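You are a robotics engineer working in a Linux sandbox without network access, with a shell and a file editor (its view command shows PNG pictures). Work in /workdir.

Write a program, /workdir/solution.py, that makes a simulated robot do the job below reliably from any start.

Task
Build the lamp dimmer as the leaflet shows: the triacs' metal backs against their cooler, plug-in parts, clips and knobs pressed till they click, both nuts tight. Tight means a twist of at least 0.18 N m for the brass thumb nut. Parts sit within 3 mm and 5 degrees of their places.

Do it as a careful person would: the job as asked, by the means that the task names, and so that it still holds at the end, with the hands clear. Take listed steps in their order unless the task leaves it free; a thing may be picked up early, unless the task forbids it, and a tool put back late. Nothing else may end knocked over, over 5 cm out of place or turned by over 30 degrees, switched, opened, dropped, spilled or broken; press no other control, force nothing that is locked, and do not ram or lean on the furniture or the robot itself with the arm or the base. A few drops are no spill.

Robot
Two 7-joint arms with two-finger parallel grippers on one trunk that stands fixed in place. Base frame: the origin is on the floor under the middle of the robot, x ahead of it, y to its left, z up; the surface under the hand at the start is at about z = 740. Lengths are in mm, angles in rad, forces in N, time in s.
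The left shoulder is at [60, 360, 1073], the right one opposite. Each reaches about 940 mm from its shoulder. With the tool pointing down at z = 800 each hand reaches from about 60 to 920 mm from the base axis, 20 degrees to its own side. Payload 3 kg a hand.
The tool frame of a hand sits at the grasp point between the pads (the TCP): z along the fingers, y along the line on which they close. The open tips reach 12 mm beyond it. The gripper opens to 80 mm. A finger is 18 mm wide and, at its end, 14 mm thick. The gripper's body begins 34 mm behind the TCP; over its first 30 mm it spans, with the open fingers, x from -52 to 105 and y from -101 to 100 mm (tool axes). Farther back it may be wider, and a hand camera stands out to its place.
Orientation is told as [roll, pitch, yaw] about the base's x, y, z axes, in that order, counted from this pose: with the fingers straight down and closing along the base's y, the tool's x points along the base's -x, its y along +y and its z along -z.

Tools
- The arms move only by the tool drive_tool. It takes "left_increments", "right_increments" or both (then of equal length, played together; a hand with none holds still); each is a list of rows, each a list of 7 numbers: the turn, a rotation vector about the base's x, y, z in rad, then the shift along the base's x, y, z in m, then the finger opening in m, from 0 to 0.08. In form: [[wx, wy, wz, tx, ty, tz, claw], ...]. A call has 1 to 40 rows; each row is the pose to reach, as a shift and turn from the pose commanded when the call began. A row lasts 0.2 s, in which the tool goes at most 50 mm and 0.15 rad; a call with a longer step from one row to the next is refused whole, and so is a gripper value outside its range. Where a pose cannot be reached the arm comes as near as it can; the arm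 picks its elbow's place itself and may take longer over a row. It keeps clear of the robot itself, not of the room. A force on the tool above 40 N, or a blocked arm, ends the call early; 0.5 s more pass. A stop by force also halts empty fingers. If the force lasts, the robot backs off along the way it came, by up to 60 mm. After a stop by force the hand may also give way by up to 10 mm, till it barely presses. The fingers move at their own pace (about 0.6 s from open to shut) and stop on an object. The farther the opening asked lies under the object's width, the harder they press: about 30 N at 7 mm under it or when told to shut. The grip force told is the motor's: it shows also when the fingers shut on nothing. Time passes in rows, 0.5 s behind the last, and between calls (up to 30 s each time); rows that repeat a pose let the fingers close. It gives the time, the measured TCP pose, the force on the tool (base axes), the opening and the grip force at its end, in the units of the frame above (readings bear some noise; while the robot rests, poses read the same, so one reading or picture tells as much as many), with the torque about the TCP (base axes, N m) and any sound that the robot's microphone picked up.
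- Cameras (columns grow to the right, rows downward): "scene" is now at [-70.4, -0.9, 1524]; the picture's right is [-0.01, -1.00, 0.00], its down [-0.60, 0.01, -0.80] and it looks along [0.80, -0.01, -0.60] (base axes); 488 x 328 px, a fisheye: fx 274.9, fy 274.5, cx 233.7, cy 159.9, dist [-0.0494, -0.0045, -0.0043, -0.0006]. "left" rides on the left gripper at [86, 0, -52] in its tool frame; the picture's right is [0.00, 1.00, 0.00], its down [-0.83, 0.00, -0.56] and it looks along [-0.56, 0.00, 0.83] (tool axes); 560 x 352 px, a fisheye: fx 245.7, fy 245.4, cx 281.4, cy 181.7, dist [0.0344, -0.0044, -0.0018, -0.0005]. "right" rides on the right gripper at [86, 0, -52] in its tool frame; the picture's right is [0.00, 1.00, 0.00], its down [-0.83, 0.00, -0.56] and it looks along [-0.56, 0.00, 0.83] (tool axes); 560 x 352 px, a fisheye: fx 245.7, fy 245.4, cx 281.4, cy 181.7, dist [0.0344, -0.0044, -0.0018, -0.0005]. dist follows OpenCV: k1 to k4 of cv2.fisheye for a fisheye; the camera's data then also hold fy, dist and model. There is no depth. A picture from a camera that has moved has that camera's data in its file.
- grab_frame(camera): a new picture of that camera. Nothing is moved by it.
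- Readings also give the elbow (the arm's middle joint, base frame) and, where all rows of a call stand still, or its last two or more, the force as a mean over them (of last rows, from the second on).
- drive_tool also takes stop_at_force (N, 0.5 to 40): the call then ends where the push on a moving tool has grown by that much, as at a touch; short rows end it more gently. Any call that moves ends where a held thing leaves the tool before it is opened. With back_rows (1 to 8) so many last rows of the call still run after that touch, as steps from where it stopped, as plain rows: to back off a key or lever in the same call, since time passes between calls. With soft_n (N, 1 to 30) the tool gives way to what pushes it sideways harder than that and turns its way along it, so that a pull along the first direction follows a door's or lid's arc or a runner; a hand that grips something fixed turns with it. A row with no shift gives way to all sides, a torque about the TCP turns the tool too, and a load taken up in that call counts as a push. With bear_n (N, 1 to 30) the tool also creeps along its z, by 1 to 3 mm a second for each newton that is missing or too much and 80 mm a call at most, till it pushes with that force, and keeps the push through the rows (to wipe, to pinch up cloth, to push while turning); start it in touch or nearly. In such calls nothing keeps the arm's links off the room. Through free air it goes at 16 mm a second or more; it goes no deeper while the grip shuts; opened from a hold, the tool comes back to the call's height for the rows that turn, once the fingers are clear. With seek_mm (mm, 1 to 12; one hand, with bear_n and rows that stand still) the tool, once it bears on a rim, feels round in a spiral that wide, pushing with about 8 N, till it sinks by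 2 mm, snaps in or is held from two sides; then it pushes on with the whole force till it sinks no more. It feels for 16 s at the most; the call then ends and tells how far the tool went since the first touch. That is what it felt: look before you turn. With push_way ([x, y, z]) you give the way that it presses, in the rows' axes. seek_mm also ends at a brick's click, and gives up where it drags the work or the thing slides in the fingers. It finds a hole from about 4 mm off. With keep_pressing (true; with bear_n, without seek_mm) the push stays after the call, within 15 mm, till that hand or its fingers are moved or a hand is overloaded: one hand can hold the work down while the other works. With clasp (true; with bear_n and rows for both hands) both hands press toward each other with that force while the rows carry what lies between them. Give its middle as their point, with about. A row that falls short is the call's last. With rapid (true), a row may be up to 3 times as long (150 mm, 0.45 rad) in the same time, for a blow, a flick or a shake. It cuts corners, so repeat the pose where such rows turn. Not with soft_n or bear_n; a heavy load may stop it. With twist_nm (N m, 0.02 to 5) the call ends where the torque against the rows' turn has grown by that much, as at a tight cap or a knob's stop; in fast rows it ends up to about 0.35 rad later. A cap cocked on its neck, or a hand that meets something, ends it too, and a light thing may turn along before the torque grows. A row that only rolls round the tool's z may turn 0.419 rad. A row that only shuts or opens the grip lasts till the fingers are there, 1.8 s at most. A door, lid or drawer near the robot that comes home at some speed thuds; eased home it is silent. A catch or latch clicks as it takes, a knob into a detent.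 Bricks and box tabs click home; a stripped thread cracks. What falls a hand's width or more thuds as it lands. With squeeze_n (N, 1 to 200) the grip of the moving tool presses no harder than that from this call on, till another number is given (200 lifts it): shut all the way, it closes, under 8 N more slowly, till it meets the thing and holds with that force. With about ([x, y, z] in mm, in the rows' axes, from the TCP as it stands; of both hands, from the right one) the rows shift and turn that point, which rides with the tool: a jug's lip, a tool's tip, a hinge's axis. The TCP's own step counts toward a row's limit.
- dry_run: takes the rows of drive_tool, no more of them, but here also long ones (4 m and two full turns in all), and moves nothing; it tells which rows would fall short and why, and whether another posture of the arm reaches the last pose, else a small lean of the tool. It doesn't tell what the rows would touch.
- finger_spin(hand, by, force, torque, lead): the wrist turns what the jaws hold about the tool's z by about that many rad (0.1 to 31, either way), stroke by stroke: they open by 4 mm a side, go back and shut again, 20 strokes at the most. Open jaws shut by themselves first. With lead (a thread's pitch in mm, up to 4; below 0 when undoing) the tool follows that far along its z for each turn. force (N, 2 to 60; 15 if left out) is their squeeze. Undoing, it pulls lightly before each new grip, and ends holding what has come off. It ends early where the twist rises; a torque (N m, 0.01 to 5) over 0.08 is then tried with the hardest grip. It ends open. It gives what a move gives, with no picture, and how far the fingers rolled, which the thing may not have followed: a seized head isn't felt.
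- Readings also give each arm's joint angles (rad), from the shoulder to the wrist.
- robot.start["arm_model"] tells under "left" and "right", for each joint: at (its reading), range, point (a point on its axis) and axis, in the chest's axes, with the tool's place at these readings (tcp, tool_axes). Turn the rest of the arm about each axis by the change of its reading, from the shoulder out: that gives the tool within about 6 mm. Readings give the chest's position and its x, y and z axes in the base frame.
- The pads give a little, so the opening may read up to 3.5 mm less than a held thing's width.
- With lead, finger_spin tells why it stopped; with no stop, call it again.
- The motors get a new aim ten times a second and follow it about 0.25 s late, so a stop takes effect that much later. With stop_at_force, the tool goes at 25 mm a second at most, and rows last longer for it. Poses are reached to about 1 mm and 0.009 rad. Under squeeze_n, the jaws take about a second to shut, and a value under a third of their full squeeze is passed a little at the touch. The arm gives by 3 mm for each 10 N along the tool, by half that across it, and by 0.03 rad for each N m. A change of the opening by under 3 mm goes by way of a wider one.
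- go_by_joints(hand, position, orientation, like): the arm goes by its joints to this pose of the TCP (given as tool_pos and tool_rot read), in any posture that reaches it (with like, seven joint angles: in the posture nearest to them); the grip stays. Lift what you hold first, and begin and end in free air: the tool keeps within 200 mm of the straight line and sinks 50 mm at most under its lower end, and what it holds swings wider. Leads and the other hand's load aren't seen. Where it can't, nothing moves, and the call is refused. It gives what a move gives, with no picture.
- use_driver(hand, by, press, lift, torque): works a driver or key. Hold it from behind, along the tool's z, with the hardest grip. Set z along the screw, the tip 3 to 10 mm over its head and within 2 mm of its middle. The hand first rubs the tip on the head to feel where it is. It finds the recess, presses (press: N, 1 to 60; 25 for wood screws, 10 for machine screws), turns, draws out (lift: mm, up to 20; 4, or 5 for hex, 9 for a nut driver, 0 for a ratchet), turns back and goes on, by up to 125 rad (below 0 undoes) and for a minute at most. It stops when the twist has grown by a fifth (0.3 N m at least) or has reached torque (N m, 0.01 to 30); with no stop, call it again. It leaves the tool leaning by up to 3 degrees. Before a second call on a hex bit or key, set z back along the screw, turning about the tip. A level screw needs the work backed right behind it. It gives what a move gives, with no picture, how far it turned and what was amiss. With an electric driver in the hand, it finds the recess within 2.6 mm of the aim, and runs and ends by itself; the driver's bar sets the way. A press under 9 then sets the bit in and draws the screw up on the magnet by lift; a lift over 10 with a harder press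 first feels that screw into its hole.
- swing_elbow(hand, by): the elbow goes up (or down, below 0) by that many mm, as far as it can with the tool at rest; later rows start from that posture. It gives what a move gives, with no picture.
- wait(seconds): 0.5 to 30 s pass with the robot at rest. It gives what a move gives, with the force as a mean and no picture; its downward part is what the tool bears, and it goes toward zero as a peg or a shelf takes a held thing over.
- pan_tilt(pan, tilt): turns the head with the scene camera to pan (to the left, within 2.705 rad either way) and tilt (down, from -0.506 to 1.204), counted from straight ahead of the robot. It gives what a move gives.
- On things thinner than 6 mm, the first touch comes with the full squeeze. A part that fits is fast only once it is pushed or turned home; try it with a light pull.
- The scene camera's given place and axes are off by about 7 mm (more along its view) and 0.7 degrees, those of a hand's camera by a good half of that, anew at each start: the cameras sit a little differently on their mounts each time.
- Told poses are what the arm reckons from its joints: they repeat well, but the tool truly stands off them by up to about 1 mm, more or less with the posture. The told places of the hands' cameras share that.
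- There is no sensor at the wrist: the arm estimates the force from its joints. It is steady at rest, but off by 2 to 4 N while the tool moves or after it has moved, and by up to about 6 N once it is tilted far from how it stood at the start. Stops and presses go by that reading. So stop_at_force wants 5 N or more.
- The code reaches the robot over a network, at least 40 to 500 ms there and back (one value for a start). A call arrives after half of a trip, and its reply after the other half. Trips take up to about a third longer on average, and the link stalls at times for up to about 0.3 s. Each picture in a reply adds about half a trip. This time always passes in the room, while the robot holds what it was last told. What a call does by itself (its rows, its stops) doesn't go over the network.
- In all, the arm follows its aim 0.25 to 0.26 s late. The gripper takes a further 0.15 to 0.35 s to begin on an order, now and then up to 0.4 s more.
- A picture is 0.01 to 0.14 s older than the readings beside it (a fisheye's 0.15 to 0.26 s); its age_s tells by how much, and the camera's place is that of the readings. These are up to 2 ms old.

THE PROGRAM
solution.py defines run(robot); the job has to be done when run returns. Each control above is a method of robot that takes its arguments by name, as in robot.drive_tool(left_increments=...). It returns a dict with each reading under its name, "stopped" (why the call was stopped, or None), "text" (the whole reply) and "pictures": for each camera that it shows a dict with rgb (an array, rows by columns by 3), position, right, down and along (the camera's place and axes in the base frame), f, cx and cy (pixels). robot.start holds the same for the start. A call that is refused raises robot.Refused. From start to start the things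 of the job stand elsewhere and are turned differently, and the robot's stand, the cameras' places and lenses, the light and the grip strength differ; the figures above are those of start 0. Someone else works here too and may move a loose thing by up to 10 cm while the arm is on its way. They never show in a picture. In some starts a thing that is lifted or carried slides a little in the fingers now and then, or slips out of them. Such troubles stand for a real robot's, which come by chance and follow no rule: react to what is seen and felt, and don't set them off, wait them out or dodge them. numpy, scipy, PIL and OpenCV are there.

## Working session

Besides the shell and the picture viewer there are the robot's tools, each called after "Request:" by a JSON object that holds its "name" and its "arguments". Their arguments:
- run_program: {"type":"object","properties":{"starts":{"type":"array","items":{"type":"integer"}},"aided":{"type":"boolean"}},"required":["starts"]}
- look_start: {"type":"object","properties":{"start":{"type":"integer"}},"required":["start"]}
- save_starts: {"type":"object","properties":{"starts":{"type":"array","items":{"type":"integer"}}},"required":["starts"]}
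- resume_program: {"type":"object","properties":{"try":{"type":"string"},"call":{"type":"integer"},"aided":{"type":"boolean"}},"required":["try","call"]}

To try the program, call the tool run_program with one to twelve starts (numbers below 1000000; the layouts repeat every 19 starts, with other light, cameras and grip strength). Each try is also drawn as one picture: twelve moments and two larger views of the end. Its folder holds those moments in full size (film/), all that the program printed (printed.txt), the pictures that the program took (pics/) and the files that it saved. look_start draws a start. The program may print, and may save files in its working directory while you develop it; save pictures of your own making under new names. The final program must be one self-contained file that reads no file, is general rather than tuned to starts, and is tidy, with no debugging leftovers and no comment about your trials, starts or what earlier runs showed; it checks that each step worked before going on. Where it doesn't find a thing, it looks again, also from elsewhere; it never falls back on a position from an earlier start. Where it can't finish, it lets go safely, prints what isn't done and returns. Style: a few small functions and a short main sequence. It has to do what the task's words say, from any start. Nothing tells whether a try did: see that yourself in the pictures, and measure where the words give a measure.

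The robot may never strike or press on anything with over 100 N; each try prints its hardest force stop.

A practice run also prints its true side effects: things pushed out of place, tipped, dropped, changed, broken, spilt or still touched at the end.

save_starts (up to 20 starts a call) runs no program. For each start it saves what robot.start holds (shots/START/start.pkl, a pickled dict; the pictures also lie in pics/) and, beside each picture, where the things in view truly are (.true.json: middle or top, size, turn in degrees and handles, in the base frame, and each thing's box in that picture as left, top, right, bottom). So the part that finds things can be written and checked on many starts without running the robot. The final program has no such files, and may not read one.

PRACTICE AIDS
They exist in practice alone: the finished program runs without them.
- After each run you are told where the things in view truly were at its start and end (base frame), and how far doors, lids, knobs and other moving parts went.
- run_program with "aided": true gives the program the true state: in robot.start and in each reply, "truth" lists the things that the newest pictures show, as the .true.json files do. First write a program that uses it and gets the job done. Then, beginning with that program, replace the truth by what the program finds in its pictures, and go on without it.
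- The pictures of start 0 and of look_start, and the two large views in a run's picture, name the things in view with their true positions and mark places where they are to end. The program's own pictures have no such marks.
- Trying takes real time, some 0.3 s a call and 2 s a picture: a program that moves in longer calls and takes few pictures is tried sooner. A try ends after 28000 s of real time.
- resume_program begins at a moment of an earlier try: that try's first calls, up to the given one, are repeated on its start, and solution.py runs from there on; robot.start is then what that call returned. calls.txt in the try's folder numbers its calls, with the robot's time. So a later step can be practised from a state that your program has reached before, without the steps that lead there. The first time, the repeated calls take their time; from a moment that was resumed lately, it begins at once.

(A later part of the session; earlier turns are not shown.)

```bash
cd /workdir; wc -l src/*.py dev/*.py; cat src/a_geom.py src/b_shapes.py
```

```text
   254 src/a_geom.py
   100 src/b_shapes.py
   131 src/c_vision.py
   200 src/d_kinds.py
   112 src/d_search.py
   147 src/e_arm.py
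   236 src/f_cell.py
   247 src/g_grips.py
   380 src/h_steps.py
    43 dev/ba.py
     5 dev/build.py
    26 dev/collect.py
     7 dev/ed.py
    24 dev/evalclose.py
    13 dev/evalodd.py
    16 dev/evalplan.py
    18 dev/evalseat.py
    16 dev/evalspot.py
    42 dev/exp1.py
   126 dev/hooks.py
    38 dev/kin0.py
    17 dev/label.py
   102 dev/lib.py
    10 dev/ovs.py
    30 dev/record.py
    19 dev/replay.py
    24 dev/rob0.py
    38 dev/train.py
    49 dev/util.py
     9 dev/v5.py
  2479 total
"""Builds the lamp dimmer of the leaflet with two arms.

Every part is known as a few coloured convex solids. Parts are found by their colours and measured by
their edges in the pictures of the hand cameras. Grips are chosen for clearance and reach, and a part
that lies on its side is passed from hand to hand. Lengths are in mm, poses are 4 x 4 matrices.
"""
import functools
import itertools
import warnings

import cv2
import numpy as np
from scipy.spatial import ConvexHull, cKDTree
from scipy.spatial.transform import Rotation

RANDOM = np.random.default_rng(0)
ATTEMPTS = 10


class Trouble(Exception):
    """A step did not work out."""


# ---------------------------------------------------------------- poses

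def pose(place=(0, 0, 0), axes=np.eye(3)):
    T = np.eye(4)
    T[:3, :3], T[:3, 3] = axes, place
    return T


def shift(x=0, y=0, z=0):
    return pose((x, y, z))


def turn(axis, degrees):
    return pose(axes=Rotation.from_euler(axis, degrees, degrees=True).as_matrix())


def nudge(step):
    """The poses for steps of three shifts and a rotation vector."""
    step = np.asarray(step, float)
    T = np.zeros(step.shape[:-1] + (4, 4))
    T[..., :3, :3] = Rotation.from_rotvec(step[..., 3:]).as_matrix()
    T[..., :3, 3], T[..., 3, 3] = step[..., :3], 1
    return T


def inv(T):
    return np.linalg.inv(T)


def apply(T, points):
    return points @ np.swapaxes(T[..., :3, :3], -1, -2) + T[..., None, :3, 3]


def norm(v):
    return np.sqrt(np.einsum('...i,...i->...', v, v))


def unit(v):
    return v / np.maximum(norm(v), 1e-9)[..., None]


def apart(A, B):
    """The distance in mm and the angle in degrees between two poses."""
    cosine = (np.einsum('...ij,...ij->...', A[..., :3, :3], B[..., :3, :3]) - 1) / 2
    return norm(A[..., :3, 3] - B[..., :3, 3]), np.degrees(np.arccos(np.clip(cosine, -1, 1)))


def upright(T):
    """The nearest pose whose z axis points straight up or down."""
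    axis = np.cross(T[:3, 2], [0, 0, np.sign(T[2, 2])])
    return pose(T[:3, 3], Rotation.from_rotvec(unit(axis) * np.arcsin(min(norm(axis), 1))).as_matrix() @ T[:3, :3])


def directions(count):
    """Unit vectors spread evenly over the sphere."""
    z, around = 1 - (2 * np.arange(count) + 1) / count, np.arange(count) * 2.39996
    return np.c_[np.sqrt(1 - z * z) * np.cos(around), np.sqrt(1 - z * z) * np.sin(around), z]


def frame(z):
    """A turn that takes the z axis to a direction."""
    x = unit(np.cross([.1, .9, .3] if abs(z[1]) < .7 * norm(z) else [.9, .1, .3], z))
    return pose(axes=np.c_[x, np.cross(unit(z), x), unit(z)])


# ---------------------------------------------------------------- solids

SIGHTS = directions(150)


class Solid:
    """The convex hull of some corners, in one colour. Faint solids are not used for measuring."""

    def __init__(self, corners, colour, faint=False):
        self.corners, self.colour, self.faint = np.array(corners, float), colour, faint
        hull = ConvexHull(self.corners)
        self.planes = np.unique(hull.equations.round(5) + 0., axis=0)
        self.middle = (self.corners.min(0) + self.corners.max(0)) / 2
        self.radius = norm(self.corners - self.middle).max()
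        self.triangles, self.normals = self.corners[hull.simplices], hull.equations[:, :3]
        self.edges = [(*self.corners[np.delete(hull.simplices[i], k)], self.normals[i], self.normals[j])
                      for i, others in enumerate(hull.neighbors) for k, j in enumerate(others)
                      if j > i and self.normals[i] @ self.normals[j] < .9999]

    def distance(self, points):
        """About how far points lie outside; below zero inside."""
        return (self.planes[:, :3] @ points.T + self.planes[:, 3:]).max(0)

    def moved(self, T):
        return Solid(apply(T, self.corners), self.colour, self.faint)

    def entry(self, origin, rays):
        """How far the rays run till they enter; infinite where they miss or start close by."""
        slope = self.planes[:, :3] @ rays.T + 1e-12
        run = -(self.planes[:, :3] @ np.atleast_2d(origin).T + self.planes[:, 3:]) / slope
        enter, leave = np.where(slope < 0, run, -np.inf).max(0), np.where(slope > 0, run, np.inf).min(0)
        return np.where((enter < leave) & (enter > 20), enter, np.inf)


def box(x, y, width, depth, low, high, colour, faint=False):
    return Solid(list(itertools.product((x - width / 2, x + width / 2), (y - depth / 2, y + depth / 2), (low, high))),
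                 colour, faint)


def drum(x, y, diameter, low, high, colour, faint=False):
    around = np.linspace(0, 2 * np.pi, 20 if diameter > 10 and not faint else 12, endpoint=False)
    return Solid([(x + diameter / 2 * np.cos(a), y + diameter / 2 * np.sin(a), z) for a in around for z in (low, high)],
                 colour, faint)


class Shape:
    """Solids in one frame, with sample points on their edges and faces."""

    def __init__(self, solids, spacing=1.5):
        self.solids, self.spacing = solids, spacing
        self.corners = np.vstack([s.corners for s in solids])
        self.middle = (self.corners.min(0) + self.corners.max(0)) / 2
        self.radius = norm(self.corners - self.middle).max()
        self.edges = self.dotted([s for s in solids if not s.faint], spacing)
        self.wire = self.dotted(solids, max(spacing, 3))[:, 0]

    @staticmethod
    def dotted(solids, spacing):
        """Points along the edges, each with its edge's direction and the normals of the two faces."""
        a, b, left, right = np.array([edge for s in solids for edge in s.edges]).reshape(-1, 4, 3).swapaxes(0, 1)
        count = np.ceil(norm(b - a) / spacing).astype(int)
        edge = np.repeat(np.arange(len(count)), count)
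        share = (np.arange(len(edge)) - (np.cumsum(count) - count)[edge] + .5) / count[edge]
        return np.stack([a[edge] + (b - a)[edge] * share[:, None], unit(b - a)[edge], left[edge], right[edge]], 1)

    def unhidden(self, points, slack):
        """Which points can be seen along each line of sight."""
        depth = self.cast((points + 300 * SIGHTS[:, None]).reshape(-1, 3), np.repeat(-SIGHTS, len(points), 0))[0]
        return depth.reshape(len(SIGHTS), -1) > 300 - slack

    def skin(self):
        """Points on the faces, their colours, and the area that each shows to each line of sight."""
        solids = [s for s in self.solids if s.colour != 'glass']
        areas = [norm(np.cross(*(s.triangles[:, 1:] - s.triangles[:, :1]).swapaxes(0, 1))) / 2 for s in solids]
        shares, rows = np.array([area.sum() ** .5 for area in areas]), []
        for solid, area, count in zip(solids, areas, np.ceil(300 * shares / shares.sum()).astype(int)):
            face = np.searchsorted(np.cumsum(area), (np.arange(count) + .5) / count * area.sum())
            a, b = np.sqrt((np.arange(count) * .7549 + .5) % 1), (np.arange(count) * .5698 + .5) % 1
            point = np.einsum('kn,nkc->nc', [1 - a, a * (1 - b), a * b], solid.triangles[face])
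            rows.append(np.c_[point, solid.normals[face] * area.sum() / count, np.full(count, COLOUR[solid.colour])])
        point, normal, colour = np.split(np.vstack(rows), [3, 6], 1)
        shown = np.clip(SIGHTS @ normal.T, 0, None) * self.unhidden(point, .01)
        used = shown.any(0)
        return point[used], colour[used, 0].astype(np.int32), shown[:, used].astype(np.float32)

    def rims(self):
        """Points on the edges, their directions, and the length that each shows to each line of sight."""
        solids = [s for s in self.solids if s.colour != 'glass']
        point, tangent, left, right = self.dotted(solids, self.spacing).swapaxes(0, 1)
        faces_a, faces_b, sharp = SIGHTS @ left.T > 0, SIGHTS @ right.T > 0, (left * right).sum(1) < .8
        shown = np.where(faces_a != faces_b, 1, .6 * faces_a * sharp) * np.sqrt(1.0001 - (SIGHTS @ tangent.T) ** 2)
        used = np.flatnonzero(shown.any(0))
        stride = len(used) // 300 + 1
        used = used[::stride]
        shown = shown[:, used] * self.unhidden(point[used], .3) * self.spacing * stride
        return point[used], tangent[used], shown.astype(np.float32)

    def cast(self, origin, rays):
        """The distance and the colour of what each ray meets first; glass lets rays pass."""
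        depth, colour = np.full(len(rays), np.inf), np.full(len(rays), COLOUR['unknown'])
        for solid in self.solids:
            offset = solid.middle - origin
            along = (offset * rays).sum(-1) if offset.ndim > 1 else rays @ offset
            near = np.flatnonzero((offset * offset).sum(-1) - along * along < solid.radius ** 2)
            if len(near) and solid.colour != 'glass':
                run = solid.entry(origin[near] if origin.ndim > 1 else origin, rays[near])
                first = run < depth[near]
                depth[near[first]], colour[near[first]] = run[first], COLOUR[solid.colour]
        return depth, colour


class Thing:
    """A shape at a pose."""

    def __init__(self, shape, T):
        self.shape, self.T = shape, T

    @property
    def middle(self):
        return self.T[:3, :3] @ self.shape.middle + self.T[:3, 3]


def cast(things, origin, rays):
    """The distance and the colour of what each ray meets first among the things."""
    depth, colour = np.full(len(rays), np.inf), np.full(len(rays), COLOUR['unknown'])
    for thing in things:
        offset = thing.middle - origin
        along = (offset * rays).sum(-1) if offset.ndim > 1 else rays @ offset
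        near = np.flatnonzero((offset * offset).sum(-1) - along * along < thing.shape.radius ** 2)
        if len(near):
            start = ((origin[near] if origin.ndim > 1 else origin) - thing.T[:3, 3]) @ thing.T[:3, :3]
            run, met = thing.shape.cast(start, rays[near] @ thing.T[:3, :3])
            first = run < depth[near]
            depth[near[first]], colour[near[first]] = run[first], met[first]
    return depth, colour


def gaps(shape, poses, things, limit=8.):
    """How far the shape stays from the things at each of its poses, up to a limit; below zero it cuts in."""
    gap = np.full(len(poses), float(limit))
    corners = apply(poses, shape.corners)
    low, high = corners.min((0, 1)) - limit, corners.max((0, 1)) + limit
    things = [t for t in things if norm(t.middle - np.clip(t.middle, low, high)) < t.shape.radius]
    wire = np.vstack([apply(t.T, t.shape.wire) for t in things] + [np.zeros((0, 3))]).astype(np.float32)
    back = inv(poses)
    for solid in shape.solids if len(wire) else []:
        span = apply(poses, solid.corners)
        lows, highs = span.min(1) - limit, span.max(1) + limit
        near = wire[((wire > lows.min(0)) & (wire < highs.max(0))).all(1)]
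        if len(near):
            rows = np.flatnonzero(((highs > near.min(0)) & (lows < near.max(0))).all(1))
            rows = rows[cKDTree((lows + highs)[rows]).indices] if len(rows) > 16 else rows
            for chunk in np.split(rows, range(16, len(rows), 16)) if len(rows) else []:
                points = near[((near > lows[chunk].min(0)) & (near < highs[chunk].max(0))).all(1)]
                planes = (solid.planes @ back[chunk]).astype(np.float32)
                gap[chunk] = np.minimum(gap[chunk], (planes[..., :3] @ points.T + planes[..., 3:]).max(1).min(1, initial=limit))
    owner = np.repeat(np.arange(len(poses)), len(shape.corners))
    for thing in things:
        points = apply(inv(thing.T), corners.reshape(-1, 3))
        near = np.flatnonzero(((points > thing.shape.corners.min(0) - limit)
                               & (points < thing.shape.corners.max(0) + limit)).all(1))
        for solid in thing.shape.solids if len(near) else []:
            np.minimum.at(gap, owner[near], solid.distance(points[near]))
    return gap


# ---------------------------------------------------------------- what things look like
# Each material's red, green and blue where the mat is 1, 1, 1, and how far it strays from them in
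# brightness, in red against blue and in green (a triangular root of the covariance of the logarithms).

TINTS = dict(
    unknown=(.6, .6, .6, .8, 0, .3, 0, 0, .2),
    glass=(.6, .6, .6, .8, 0, .3, 0, 0, .2),
    pin=(.6, .6, .6, .8, 0, .3, 0, 0, .2),
    metal=(.62, .61, .60, .31, .016, .063, -.030, -.021, .041),
    mat=(.95, .95, .95, .17, .000, .021, .000, .000, .013),
    table=(.48, .65, .84, .18, -.002, .038, -.000, -.003, .014),
    pink=(.80, .53, .57, .43, -.018, .029, .004, -.009, .018),
    grey=(.50, .51, .54, .46, -.005, .029, -.002, .003, .015),
    dark=(.12, .13, .13, .45, -.119, .259, -.010, .032, .045),
    slate=(.28, .26, .27, .36, -.006, .066, .005, -.020, .026),
    black=(.18, .19, .19, .40, -.000, .048, -.003, .003, .021),
    blue=(.34, .41, .54, .39, .005, .050, -.001, .002, .016),
    green=(.28, .52, .37, .26, .017, .041, -.027, -.032, .033),
    white=(1.17, 1.14, 1.12, .26, -.015, .024, -.006, .003, .013),
    line=(1.05, .94, .57, .17, -.052, .105, -.018, .036, .015),
    yellow=(.89, .76, .33, .41, -.096, .140, -.038, .055, .017),
    red=(.85, .33, .30, .38, -.045, .100, .011, -.033, .018),
    brass=(1.02, .84, .45, .42, -.001, .094, -.006, .010, .019),
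    coil=(.79, .62, .24, .32, -.075, .107, -.017, .033, .031),
    pad=(.23, .22, .23, .19, -.003, .034, .000, .000, .017),
    hand=(.76, .77, .80, .21, -.002, .027, -.000, -.000, .013))
COLOUR = {name: k for k, name in enumerate(TINTS)}
TINT, SPREAD = np.split(np.array(list(TINTS.values()), np.float32), [3], 1)
BOTH = (-1, 1)

# The kit's frame lies on the mat under the base: x along the base, y to its back, z up.
KIT = Shape(
    [box(0, 0, 759, 298.6, -8, -.1, 'dark', faint=True), box(0, 0, 759, 298.6, -.1, 0, 'mat'), box(0, 0, 210.8, 141, 0, 11.8, 'grey')]
    + [solid for s in BOTH for solid in (box(0, 144.6 * s, 752, 3, -1, .02, 'line', faint=True),
                                         box(374.5 * s, 0, 3, 292, -1, .02, 'line', faint=True))]
    + [solid for s in BOTH for solid in (drum(85 * s, 0, 8.6, 12, 76.6, 'metal'), drum(85 * s, 0, 6, 76.6, 87.7, 'metal'),
                                         box(0, 61 * s, 100, 2, 12, 16, 'grey', faint=True))]
    + [solid for s in BOTH for t in BOTH for solid in (box(109.5 * s, 64.7 * t, 6, 25.6, 0, 7, 'grey'),
                                                       box(99.7 * s, 74.5 * t, 25.6, 6, 0, 7, 'grey'))]
    + [drum(x, y, 7.7, 12, 20, 'grey') for x, y in ((-70, -48), (70, -48), (-70, 48), (70, 48), (0, -27), (0, 8))], 3)
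HOLDERS = [Shape([solid], 3) for solid in (
    [box(x, -115, 26, 15.2, 0, 13.5, 'pink') for x in (160, 205)]
    + [box(x, -51.5, 14, 22, 0, 10, 'pink') for x in (263, 347)]
    + [box(x, -112, 16, 33.4, 0, 10.5, 'pink') for x in (-160, -210)]
    + [box(x, -115, 38, 15.4, 0, 10.5, 'pink') for x in (-270, -330)]
    + [box(-300, -58, 30.8, 15.8, 0, 10.5, 'pink')]
    + [box(x, -55, 15.4, 7.3, 0, 15.5, 'grey') for x in (160, 205)]
    + [drum(x, -115, 5, 0, 9, 'grey', faint=True) for x in (265, 325)]
    + [drum(x, -52, 4.5, 0, 6.5, 'grey', faint=True) for x in (-160, -220)]
    + [box(x, 70, 8, 100, 0, 10, 'grey') for x in (192, 328)])]
TABLE = Shape([box(0, 180, 1200, 760, -60, -8, 'table', faint=True)], 500)
WALL = Shape([box(810, 0, 400, 3000, -200, 1200, 'unknown', faint=True)], 500)
LEAFLET = Shape([Solid([(x, y, z) for x in (-210, 210) for y, z in ((0, 0), (101.6, 279), (200, 0))], 'unknown')], 8)

# The parts' frames lie as the kit's does once they are built in; z is 0 where they rest.
BOARD = Shape(
    [box(0, 0, 189.8, 119.8, -1.6, 0, 'green'), box(0, -43, 24.2, 10.3, 0, 9.1, 'white')]
    + [solid for s in BOTH for solid in (
        box(21 * s, -11, 31.8, 10.3, 0, 9.1, 'white'), box(58 * s, -4, 12.3, 27.2, 0, 9.1, 'white'),
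        box(22 * s, 26, 21.2, 9.2, 0, 14, 'white'), box(76 * s, 46, 21.6, 13.6, 0, 14.5, 'green'),
        drum(40 * s, -43, 17.8, 0, 17.5, 'metal'), drum(40 * s, -43, 6, 17.5, 73, 'metal'),
        drum(84.8 * s, 0, 13.8, 0, .1, 'brass'), drum(42 * s, 43.6, 8.5, 0, .1, 'brass'))], 3)
TRIAC = Shape([box(0, 0, 15.6, 4.6, 0, 20.9, 'slate'), box(0, 2.3, 13.3, .2, .3, 20.6, 'metal')]
              + [box(x, 0, 1.2, .8, -12, 0, 'pin') for x in (-5.4, 0, 5.4)])
COOLER = Shape(
    [box(0, -10.5, 91.5, 2.7, 14.6, 35, 'black')]
    + [box(x * s, 1.5, 1.5, 21, 14.6, 31, 'black') for x in (3, 9, 34) for s in BOTH]
    + [solid for s in BOTH for solid in (box(41.9 * s, 1.5, 7.7, 21, 0, 31, 'black'), drum(42 * s, 2, 3.6, -7.5, 0, 'pin'))], 2)
CLIP = Shape([box(0, 0, 13.5, 5.3, 15.3, 25, 'blue'), box(0, 0, 14, 11.7, 13.8, 15.3, 'blue')]
             + [Solid([(x, y * s, z) for x in (-7, 7) for y, z in ((4.4, 14.3), (5.9, 14.3), (5.5, 0), (7, 0))], 'blue') for s in BOTH])
CHOKE = Shape([box(0, 0, 14.9, 27.7, 0, 3.2, 'black')]
              + [drum(0, 0, d, -x, x, colour).moved(shift(z=16.1) @ turn('y', 90)) for d, x, colour in ((24, 5, 'coil'), (10.7, 5.1, 'unknown'))]
              + [box(0, 9 * s, 1.6, 1.6, -7.8, 0, 'pin') for s in BOTH])
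CAPACITOR = Shape([box(0, 0, 25.8, 9.7, 0, 18.6, 'yellow')] + [box(11.25 * s, 0, 1.6, 1.6, -7.8, 0, 'pin') for s in BOTH])
FUSE = Shape([box(0, 0, 23.4, 9.6, 0, 17.6, 'red')] + [box(7.5 * s, 0, 1.6, 1.6, -7.8, 0, 'pin') for s in BOTH])
COVER = Shape([box(0, 0, 205, 135, 0, 67.8, 'glass'), box(0, 5, 67, 11.7, 83, 92.7, 'black')]
              + [solid for s in BOTH for solid in (box(30 * s, 5, 7, 11.7, 68, 83, 'black'),
                                                   box(40 * s, -22, 30, 8.2, 67.7, 67.9, 'white'))], 3)
NUT = Shape([drum(0, 0, 25.6, 5.5, 15, 'brass'), drum(0, 0, 14, 0, 5.5, 'brass'), drum(0, 0, 6.7, -.1, 15.1, 'dark')])
KNOB = Shape([drum(0, 0, 22.4, 0, 16.5, 'black'), drum(0, 0, 17.2, 16.5, 16.9, 'white')])

# The hand in its tool frame; a finger's frame lies on the face of its pad.
TIP = [(x * s, z) for s in BOTH for x, z in ((8.8, -5.2), (8.8, 9.1), (5.7, 12.1))]
FINGER = [Solid([(x, y, z) for x, z in TIP for y in (0, 9.2)], 'pad'),
          Solid([(x, y, z) for x, z in TIP for y in (9.2, 14)], 'hand', faint=True),
          Solid([(9.5 * s, y, z) for s in BOTH for y, z in ((6, -5.2), (15, -5.2), (16, -22), (26, -22))], 'hand', faint=True),
          box(0, 18, 21, 17, -34, -22, 'hand', faint=True)]
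PALM = [Solid([(x * s, 101 * t, z) for s in BOTH for t in BOTH for x, z in ((18, -34), (21, -60), (31, -112))], 'hand', faint=True),
        box(-38, 0, 28, 32, -83, -43, 'hand', faint=True), box(87.5, 0, 35, 28, -85, -48, 'hand', faint=True),
        box(50, 0, 60, 28, -105, -78, 'hand', faint=True), box(0, 0, 150, 150, -168, -112, 'hand', faint=True),
        box(0, 0, 100, 100, -290, -168, 'hand', faint=True)]
LINK = Shape([Solid(directions(20) * 78, 'hand', faint=True)], 40)


@functools.lru_cache(maxsize=None)
def hand(width):
    """The whole hand at an opening."""
    return Shape([solid.moved(turn('z', side) @ shift(y=width / 2)) for side in (0, 180) for solid in FINGER] + PALM, 1)
```

```bash
cd /workdir; cat src/h_steps.py
```

```text
# ---------------------------------------------------------------- finding a part

def survey(cell, views, ruled_out=()):
    """Finds the loose parts anew, the large ones first."""
    cell.parts = cell.built
    levels = (28, 38) * bool(cell.parts) + (85,) * any(part.shape is COVER for part in cell.parts)
    for large in True, False:
        wanted = [kind for kind in KINDS.values() if (kind.shape.radius > 40) == large
                  for _ in kind.seats[sum(part.kind is kind for part in cell.parts):]]
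        if wanted:
            cell.parts += spot(wanted, views, cell.things(), cell.ground, levels, ruled_out)


def study(cell, part):
    """Looks at a part from several sides till its pose is certain; returns the views, or None if it is not there."""
    arm = cell.arms[int(apply(inv(cell.kit), part.middle[None])[0, 0] > 0)]
    cell.park(cell.other(arm))
    views, target = [], apply(part.T, part.shape.skin[0][::12])
    while len(views) < 5:
        cell.travel(arm, *cell.viewpoint(arm, target, 110 + part.shape.radius / 2, views))
        views.append(cell.look(arm))
        if len(views) > 1:
            best, *rivals = discover(part, views, cell.things(part), cell.ground.prior(part.shape))
            rivals = [rival for rival in rivals if rival.score > best.score - 120]
            if best.is_there and best.edge_fit > .42 and not rivals or not best.is_there and len(views) > 2:
                break
            if best.is_there:
                points, colours, _ = part.shape.skin
                telling = np.isin(colours, (COLOUR['pin'], COLOUR['metal']))
                part.T, target = best.T, np.vstack([apply(each.T, points[telling | ~telling.any()][::6]) for each in [best] + rivals])
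    if best.is_there:
        part.T = best.T
        return views


def find(cell, kind, seat):
    """A loose part of a kind and close views of it; the whole bench is searched again where none is found."""
    ruled_out = []
    for shifted in 25, -25, 50, None:
        for part in sorted((part for part in cell.loose if part.kind is kind), key=lambda part: apart(part.T, seat)[0]):
            views = study(cell, part)
            if views:
                return part, views
            cell.parts.remove(part)
            ruled_out.append(part)
        if shifted:
            survey(cell, [view for arm in cell.arms for view in sweep(cell, arm, shifted)], ruled_out)
    raise Trouble(f'no {kind.name} is to be seen')


# ---------------------------------------------------------------- taking and leaving a part

def grasp(cell, part, grip, views=()):
    """From a pose behind the grip, closes in on the part under the camera's eye and takes hold."""
    arm = grip.arm
    for back in 25, 0:
        views = [*views, cell.look(arm)]
        seen = track(part, views[-1:], cell.things(part))
        if not seen.is_there or norm(seen.middle - part.middle) > 5:
            raise Trouble(f'the {part.kind.name} is not where it was')
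        part.T = measure(part, views, cell.things(part), 1, 1.5)[0]
        goal = part.T @ grip.G @ shift(z=-back)
        touched = arm.move(goal, stop_at_force=10, rest=1)['stopped']
        if touched and apart(arm.T, goal)[0] > 2:
            raise Trouble(f'the hand met something on its way to the {part.kind.name}')
    arm.steer(arm.T @ shift(z=-.5) if touched else goal)
    arm.move(opening=0, squeeze_n=30)
    if not -4 < arm.width - grip.width < 2.5:
        raise Trouble(f'the fingers did not close on the {part.kind.name} as planned')
    arm.held, arm.grip = part, inv(arm.T) @ part.T
    arm.grip[1, 3] = inv(grip.G)[1, 3]


def pick(cell, part, grip, views):
    arm = grip.arm
    cell.park(cell.other(arm))
    arm.move(opening=grip.opening)
    cell.travel(arm, grip.tool @ shift(z=-60))
    grasp(cell, part, grip, [view for view in views if view.arm is arm])
    carry(arm, shift(z=25) @ arm.aim, shift(z=75) @ arm.aim, pace=15)


def carry(arm, *poses, **options):
    if arm.move(*poses, **options)['stopped']:
        raise Trouble(f'the {arm.held.kind.name} was not carried on: {arm.reply["stopped"]}')


def in_hand(cell, arm, views):
    """Measures how the part sits in the fingers."""
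    part = arm.held
    seen = track(part, views, cell.things(part), (1, .6, 1), (1.5, 2.5, 1.5), arm.T)
    if seen.fit < .36:
        raise Trouble(f'the {part.kind.name} does not sit in the fingers as it did')
    part.T, arm.grip = seen.T, inv(arm.T) @ seen.T


def release(arm, opening, back=60):
    """Lets go and draws the hand back."""
    arm.held = None
    arm.move(opening=opening)
    arm.move(arm.aim @ shift(z=-20), arm.aim @ shift(z=-back), pace=20)


def hand_over(cell, part, first, second, places):
    """Passes the part to the other hand; returns that hand's grip."""
    giver, taker = first.arm, second.arm
    T, q_first, q_second = meeting(cell, part, first, second) or (None,) * 3
    if T is None:
        raise Trouble('the hands cannot meet')
    taker.move(opening=second.width + 8)
    cell.travel(giver, T @ first.G, q_first)
    waiting = T @ second.G @ shift(z=-65)
    cell.travel(taker, waiting, taker.solve(waiting[None], q_second)[0][0])
    in_hand(cell, giver, [cell.look(giver), cell.look(taker)])
    near = [place.changed(cost=place.cost + apart(place.G, second.G)[1] / 10) for place in places
            if place.arm is taker and place.width == second.width and apart(place.G, second.G)[1] < 35]
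    choices = pairings([first.changed(G=inv(giver.grip))], near)
    if not choices:
        raise Trouble(f'the {part.kind.name} cannot be handed over as it sits')
    second = choices[0][2]
    taker.move(part.T @ second.G @ shift(z=-50), rest=1)
    grasp(cell, part, second)
    release(giver, first.width + 8, 70)
    cell.park(giver)
    return second


def push(arm, depth, force):
    """Pushes straight down by up to a depth, or till a force is reached; tells whether something clicked."""
    reply = arm.move(shift(z=-depth) @ arm.aim, stop_at_force=force, pace=3, rest=2)
    return 'snap' in reply.get('heard', '')


def put_down(cell, arm):
    """Leaves the held part at a free place."""
    cell.park(cell.other(arm))
    tool = free_place(cell, arm)
    cell.travel(arm, shift(z=50) @ tool)
    if not arm.move(shift(z=5) @ tool, stop_at_force=7)['stopped']:
        push(arm, 33, 6)
    release(arm, arm.width + 8)


def reach_for(cell, arm, tool):
    """Sets the shut fingertips down on something."""
    cell.park(cell.other(arm))
    arm.move(opening=0, squeeze_n=10)
    cell.travel(arm, shift(z=50) @ tool)
    arm.move(shift(z=12) @ tool, stop_at_force=10)


def drag(cell, part, arm, tool, step):
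    """Slides a part along the ground under the fingertips."""
    reach_for(cell, arm, tool)
    push(arm, 16, 5)
    arm.move(step @ arm.aim, bear_n=7, push_way=[0, 0, -1], pace=5)
    arm.move(shift(z=50) @ arm.aim)
    part.T = step @ part.T


def make_room(cell, part, views):
    """Gets a part out of a tight spot: lifts it elsewhere, or drags it out, or moves its nearest neighbour away."""
    picks = pick_options(cell, part)
    way = None if picks and picks[0].cost < 6 or part.kind.large else way_out(cell, part)
    if way:
        return drag(cell, part, *way)
    if not picks:
        part = min((other for other in cell.loose if other is not part), key=lambda other: gaps(part.shape, part.T[None], [other], 150)[0], default=None)
        views = part and study(cell, part)
        picks = views and pick_options(cell, part)
    if not picks:
        raise Trouble('there is no way to get at the part')
    pick(cell, part, picks[0], views)
    put_down(cell, picks[0].arm)


# ---------------------------------------------------------------- seating a part

def registered(cell, arm):
    """A new view whose camera pose is corrected on the board, or on the kit while the board is not in."""
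    view, mark = cell.look(arm), (cell.built + cell.fixed)[0]
    others = cell.things(mark) + view.hands
    step, _ = adjust(lambda step: [(view, view.T @ nudge(step), mark, others)], [1] * 3 + [.005] * 3, (5, 3, 2, 2))
    view.T = view.T @ nudge(step)
    return view


def bring(cell, arm, seat):
    """Carries the part to just over its seat; returns the arms whose cameras can watch it there."""
    part, watcher, entry = arm.held, cell.other(arm), arm.held.kind.entry
    cell.travel(arm, shift(z=entry + 35) @ seat @ inv(arm.grip))
    in_hand(cell, arm, [cell.look(arm)])
    if gaps(hand(round(arm.width)), (seat @ inv(arm.grip))[None], cell.things(part))[0] < -1.5:
        raise Trouble(f'the {part.kind.name} has slid too far in the fingers')
    carry(arm, shift(z=entry + 8) @ seat @ inv(arm.grip), stop_at_force=10)
    points = part.shape.skin[0][::4]
    x, _, z = apply(arm.grip, points).T
    way = [Thing(thing.shape, shift(z=up) @ thing.T) for thing in arm.body() + [part] for up in (-entry - 8, -entry / 2, 45 - entry)]
    watcher.move(opening=80)
    try:
        cell.travel(watcher, *cell.viewpoint(watcher, apply(part.T, points[(np.abs(x) > 9) | (z > 12)][::2]),
                                             110 + part.shape.radius / 2, along=arm.T[:3, 1], avoid=way))
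        return cell.arms
    except Trouble:
        cell.park(watcher)
        return [arm]


def line_up(cell, arm, eyes, goal):
    """Brings the held part exactly to a pose, watched by the cameras of some arms."""
    for _ in range(3):
        in_hand(cell, arm, [registered(cell, each) for each in eyes])
        mm, degrees = apart(arm.held.T, goal)
        arm.steer(goal @ inv(arm.grip))
        if mm < 1.2 and degrees < 2:
            break


def insert(cell, arm, eyes, seat):
    """Lowers the held part into its seat, feeling for the way in where it catches; tells whether it clicked."""
    part, kind = arm.held, arm.held.kind
    enough = kind.entry - 1.5 if part.shape is NUT else 2.5

    def left():
        return part.T[2, 3] - seat[2, 3]

    for _ in range(3):
        line_up(cell, arm, eyes, shift(z=kind.entry + 5) @ seat)
        clicked = push(arm, left() + 2, 7)
        if kind.clicks and not clicked:
            clicked = push(arm, left() + 4, 15)
        if not clicked and left() > enough:
            clicked = 'snap' in arm.move(bear_n=12, seek_mm=3, push_way=[0, 0, -1], rest=4).get('heard', '')
            clicked = clicked or push(arm, left() + 2, 7)
        if kind.clicks and not clicked and left() < kind.entry - 2:
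            return push(arm, left() + 8, 28)
        if clicked or left() < enough:
            return clicked
        carry(arm, shift(z=kind.entry + 5 - left()) @ arm.aim, pace=8)
    raise Trouble(f'the {kind.name} does not go in')


def height_in_seat(part, seat):
    """How far a part that has found its seat still stands over it; infinite if it lies beside it or askew."""
    off = part.middle - apply(seat, part.shape.middle[None])[0]
    askew = apart(part.T @ part.kind.same, seat)[1].min() > (15 if part.kind.folds > 2 else 10)
    return np.inf if askew or norm(off[:2]) > 3 or not -4 < off[2] < part.kind.entry + 2 else off[2]


def press_home(cell, part, seat):
    """Presses on the part with the shut fingertips; it has to click, or to lie as low as it can."""
    top = top_of(Part(part.kind, seat))
    for arm, tool in touches(cell, part, top)[:1]:
        reach_for(cell, arm, tool)
        clicked = push(arm, 16, 15) or push(arm, 12, 28)
        left = arm.T[2, 3] - tool[2, 3]
        arm.move(shift(z=50) @ arm.aim)
        if abs(left) < (3.5 if clicked else 2):
            return
    raise Trouble(f'the {part.kind.name} cannot be pressed home')


def tighten(cell, arm, seat):
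    """Runs the nut down its stud till it stops twice; the tool is set upright over the stud for each run."""
    cell.park(cell.other(arm))
    arm.held, height, stops = None, arm.T[2, 3] - seat[2, 3] if arm.held else 17, 0
    for _ in range(14):
        place = seat[:2, 3] + np.clip((arm.T - seat)[:2, 3], -.7, .7)
        arm.steer(pose([*place, seat[2, 3] + height], upright(arm.T)[:3, :3]), squeeze_n=200)
        reply = arm.read(cell.robot.finger_spin(hand=arm.side, by=3 if stops else 12, force=25, torque=.32, lead=1))
        arm.aim, height = arm.T, 17
        arm.move(opening=38)
        stops = stops + 1 if any(word in (reply['stopped'] or '') + reply['text'] for word in ('twist', 'too hard')) else 0
        if stops == 2:
            return
    raise Trouble('the nut does not get tight')


def put_in(cell, part, views, seat):
    """Takes a part, turns it upright if need be and puts it into its seat; tells whether it is fast there."""
    places = seat_options(cell, part, seat)
    first, grip = plan(cell, part, places) or (None, None)
    if not first:
        make_room(cell, part, views)
        raise Trouble(f'the {part.kind.name} had no room to be taken')
    pick(cell, part, first, views)
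    if grip.arm is not first.arm:
        grip = hand_over(cell, part, first, grip, places)
    arm, eyes = grip.arm, bring(cell, grip.arm, grip.seat)
    fast = insert(cell, arm, eyes, grip.seat)
    if part.shape is NUT:
        tighten(cell, arm, seat)
        part.T, eyes, fast = seat, [arm], True
    release(arm, max(grip.opening, arm.opening))
    seen = track(part, [registered(cell, each) for each in eyes], cell.things(part))
    part.T = seen.T
    if not seen.is_there or np.isinf(height_in_seat(part, seat)):
        raise Trouble(f'the {part.kind.name} did not stay in its seat')
    return fast


def fasten(cell, part, seat):
    """Gets a part home that stands loose in its seat."""
    if part.kind.clicks:
        return press_home(cell, part, seat)
    for grip in seat_options(cell, part, seat)[:1]:
        cell.park(cell.other(grip.arm))
        grip.arm.move(opening=38)
        cell.travel(grip.arm, shift(z=50) @ grip.tool)
        tighten(cell, grip.arm, seat)
        return release(grip.arm, 38)
    raise Trouble('the nut is out of reach')


def seat_part(cell, part, views, seat):
    """Sees to it that a part is fast in its seat."""
    loose = part.kind.clicks or part.shape is NUT
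    fast = height_in_seat(part, seat) > (99 if loose else 2.5) and put_in(cell, part, views, seat)
    low = height_in_seat(part, seat) < 2.8
    if loose and not (fast and low):
        fasten(cell, part, seat)
    elif not low:
        raise Trouble(f'the {part.kind.name} is not all the way down')
    part.T, part.built_in = part.T if part.shape is BOARD else seat, True


# ---------------------------------------------------------------- the job

def clear_hands(cell):
    """Gets both hands empty and out of the way."""
    for arm in sorted(cell.arms, key=lambda arm: arm.held is not None):
        arm.move()
        if arm.held and (arm.width < 2 or arm.squeeze < 5):
            cell.parts.remove(arm.held)
            arm.held = None
        if arm.held and not cell.other(arm).held:
            carry(arm, shift(z=max(cell.kit[2, 3] + 100 - lowest(arm.held, arm.held.T), 0)) @ arm.aim, pace=15)
            put_down(cell, arm)
        elif arm.held or arm.room(arm.q[None], cell.obstacles(arm))[0] < 20:
            release(arm, arm.width + 6 * (arm.squeeze > 5))
        cell.park(arm)


def build_in(cell, kind, place):
    """Seats one part of a kind at a place of the board, starting again after each mishap."""
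    seat = (cell.built[0].T if cell.built else cell.kit @ shift(z=21.6)) @ place
    for attempt in range(ATTEMPTS):
        try:
            if attempt:
                clear_hands(cell)
            return seat_part(cell, *find(cell, kind, seat), seat)
        except (Trouble, cell.robot.Refused) as trouble:
            print(f'Starting again with the {kind.name}: {trouble}')
    raise Trouble(f'a {kind.name} could not be built in')


def leave(cell):
    """Ends with empty hands; what cannot be carried to a free place is set down where it is."""
    try:
        clear_hands(cell)
    except (Trouble, cell.robot.Refused):
        for arm in cell.arms:
            if arm.held:
                arm.move(shift(z=-300) @ arm.aim, stop_at_force=6)
                release(arm, arm.width + 8)


def run(robot):
    cell = Cell(robot)
    try:
        survey(cell, get_bearings(cell))
        for kind in KINDS.values():
            for place in kind.seats:
                build_in(cell, kind, place)
    except (Trouble, robot.Refused) as trouble:
        missing = [kind.name for kind in KINDS.values() for _ in kind.seats][len(cell.built):]
        print(f'Not done, as {trouble}. Not built in: {", ".join(missing)}.')
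    leave(cell)
```

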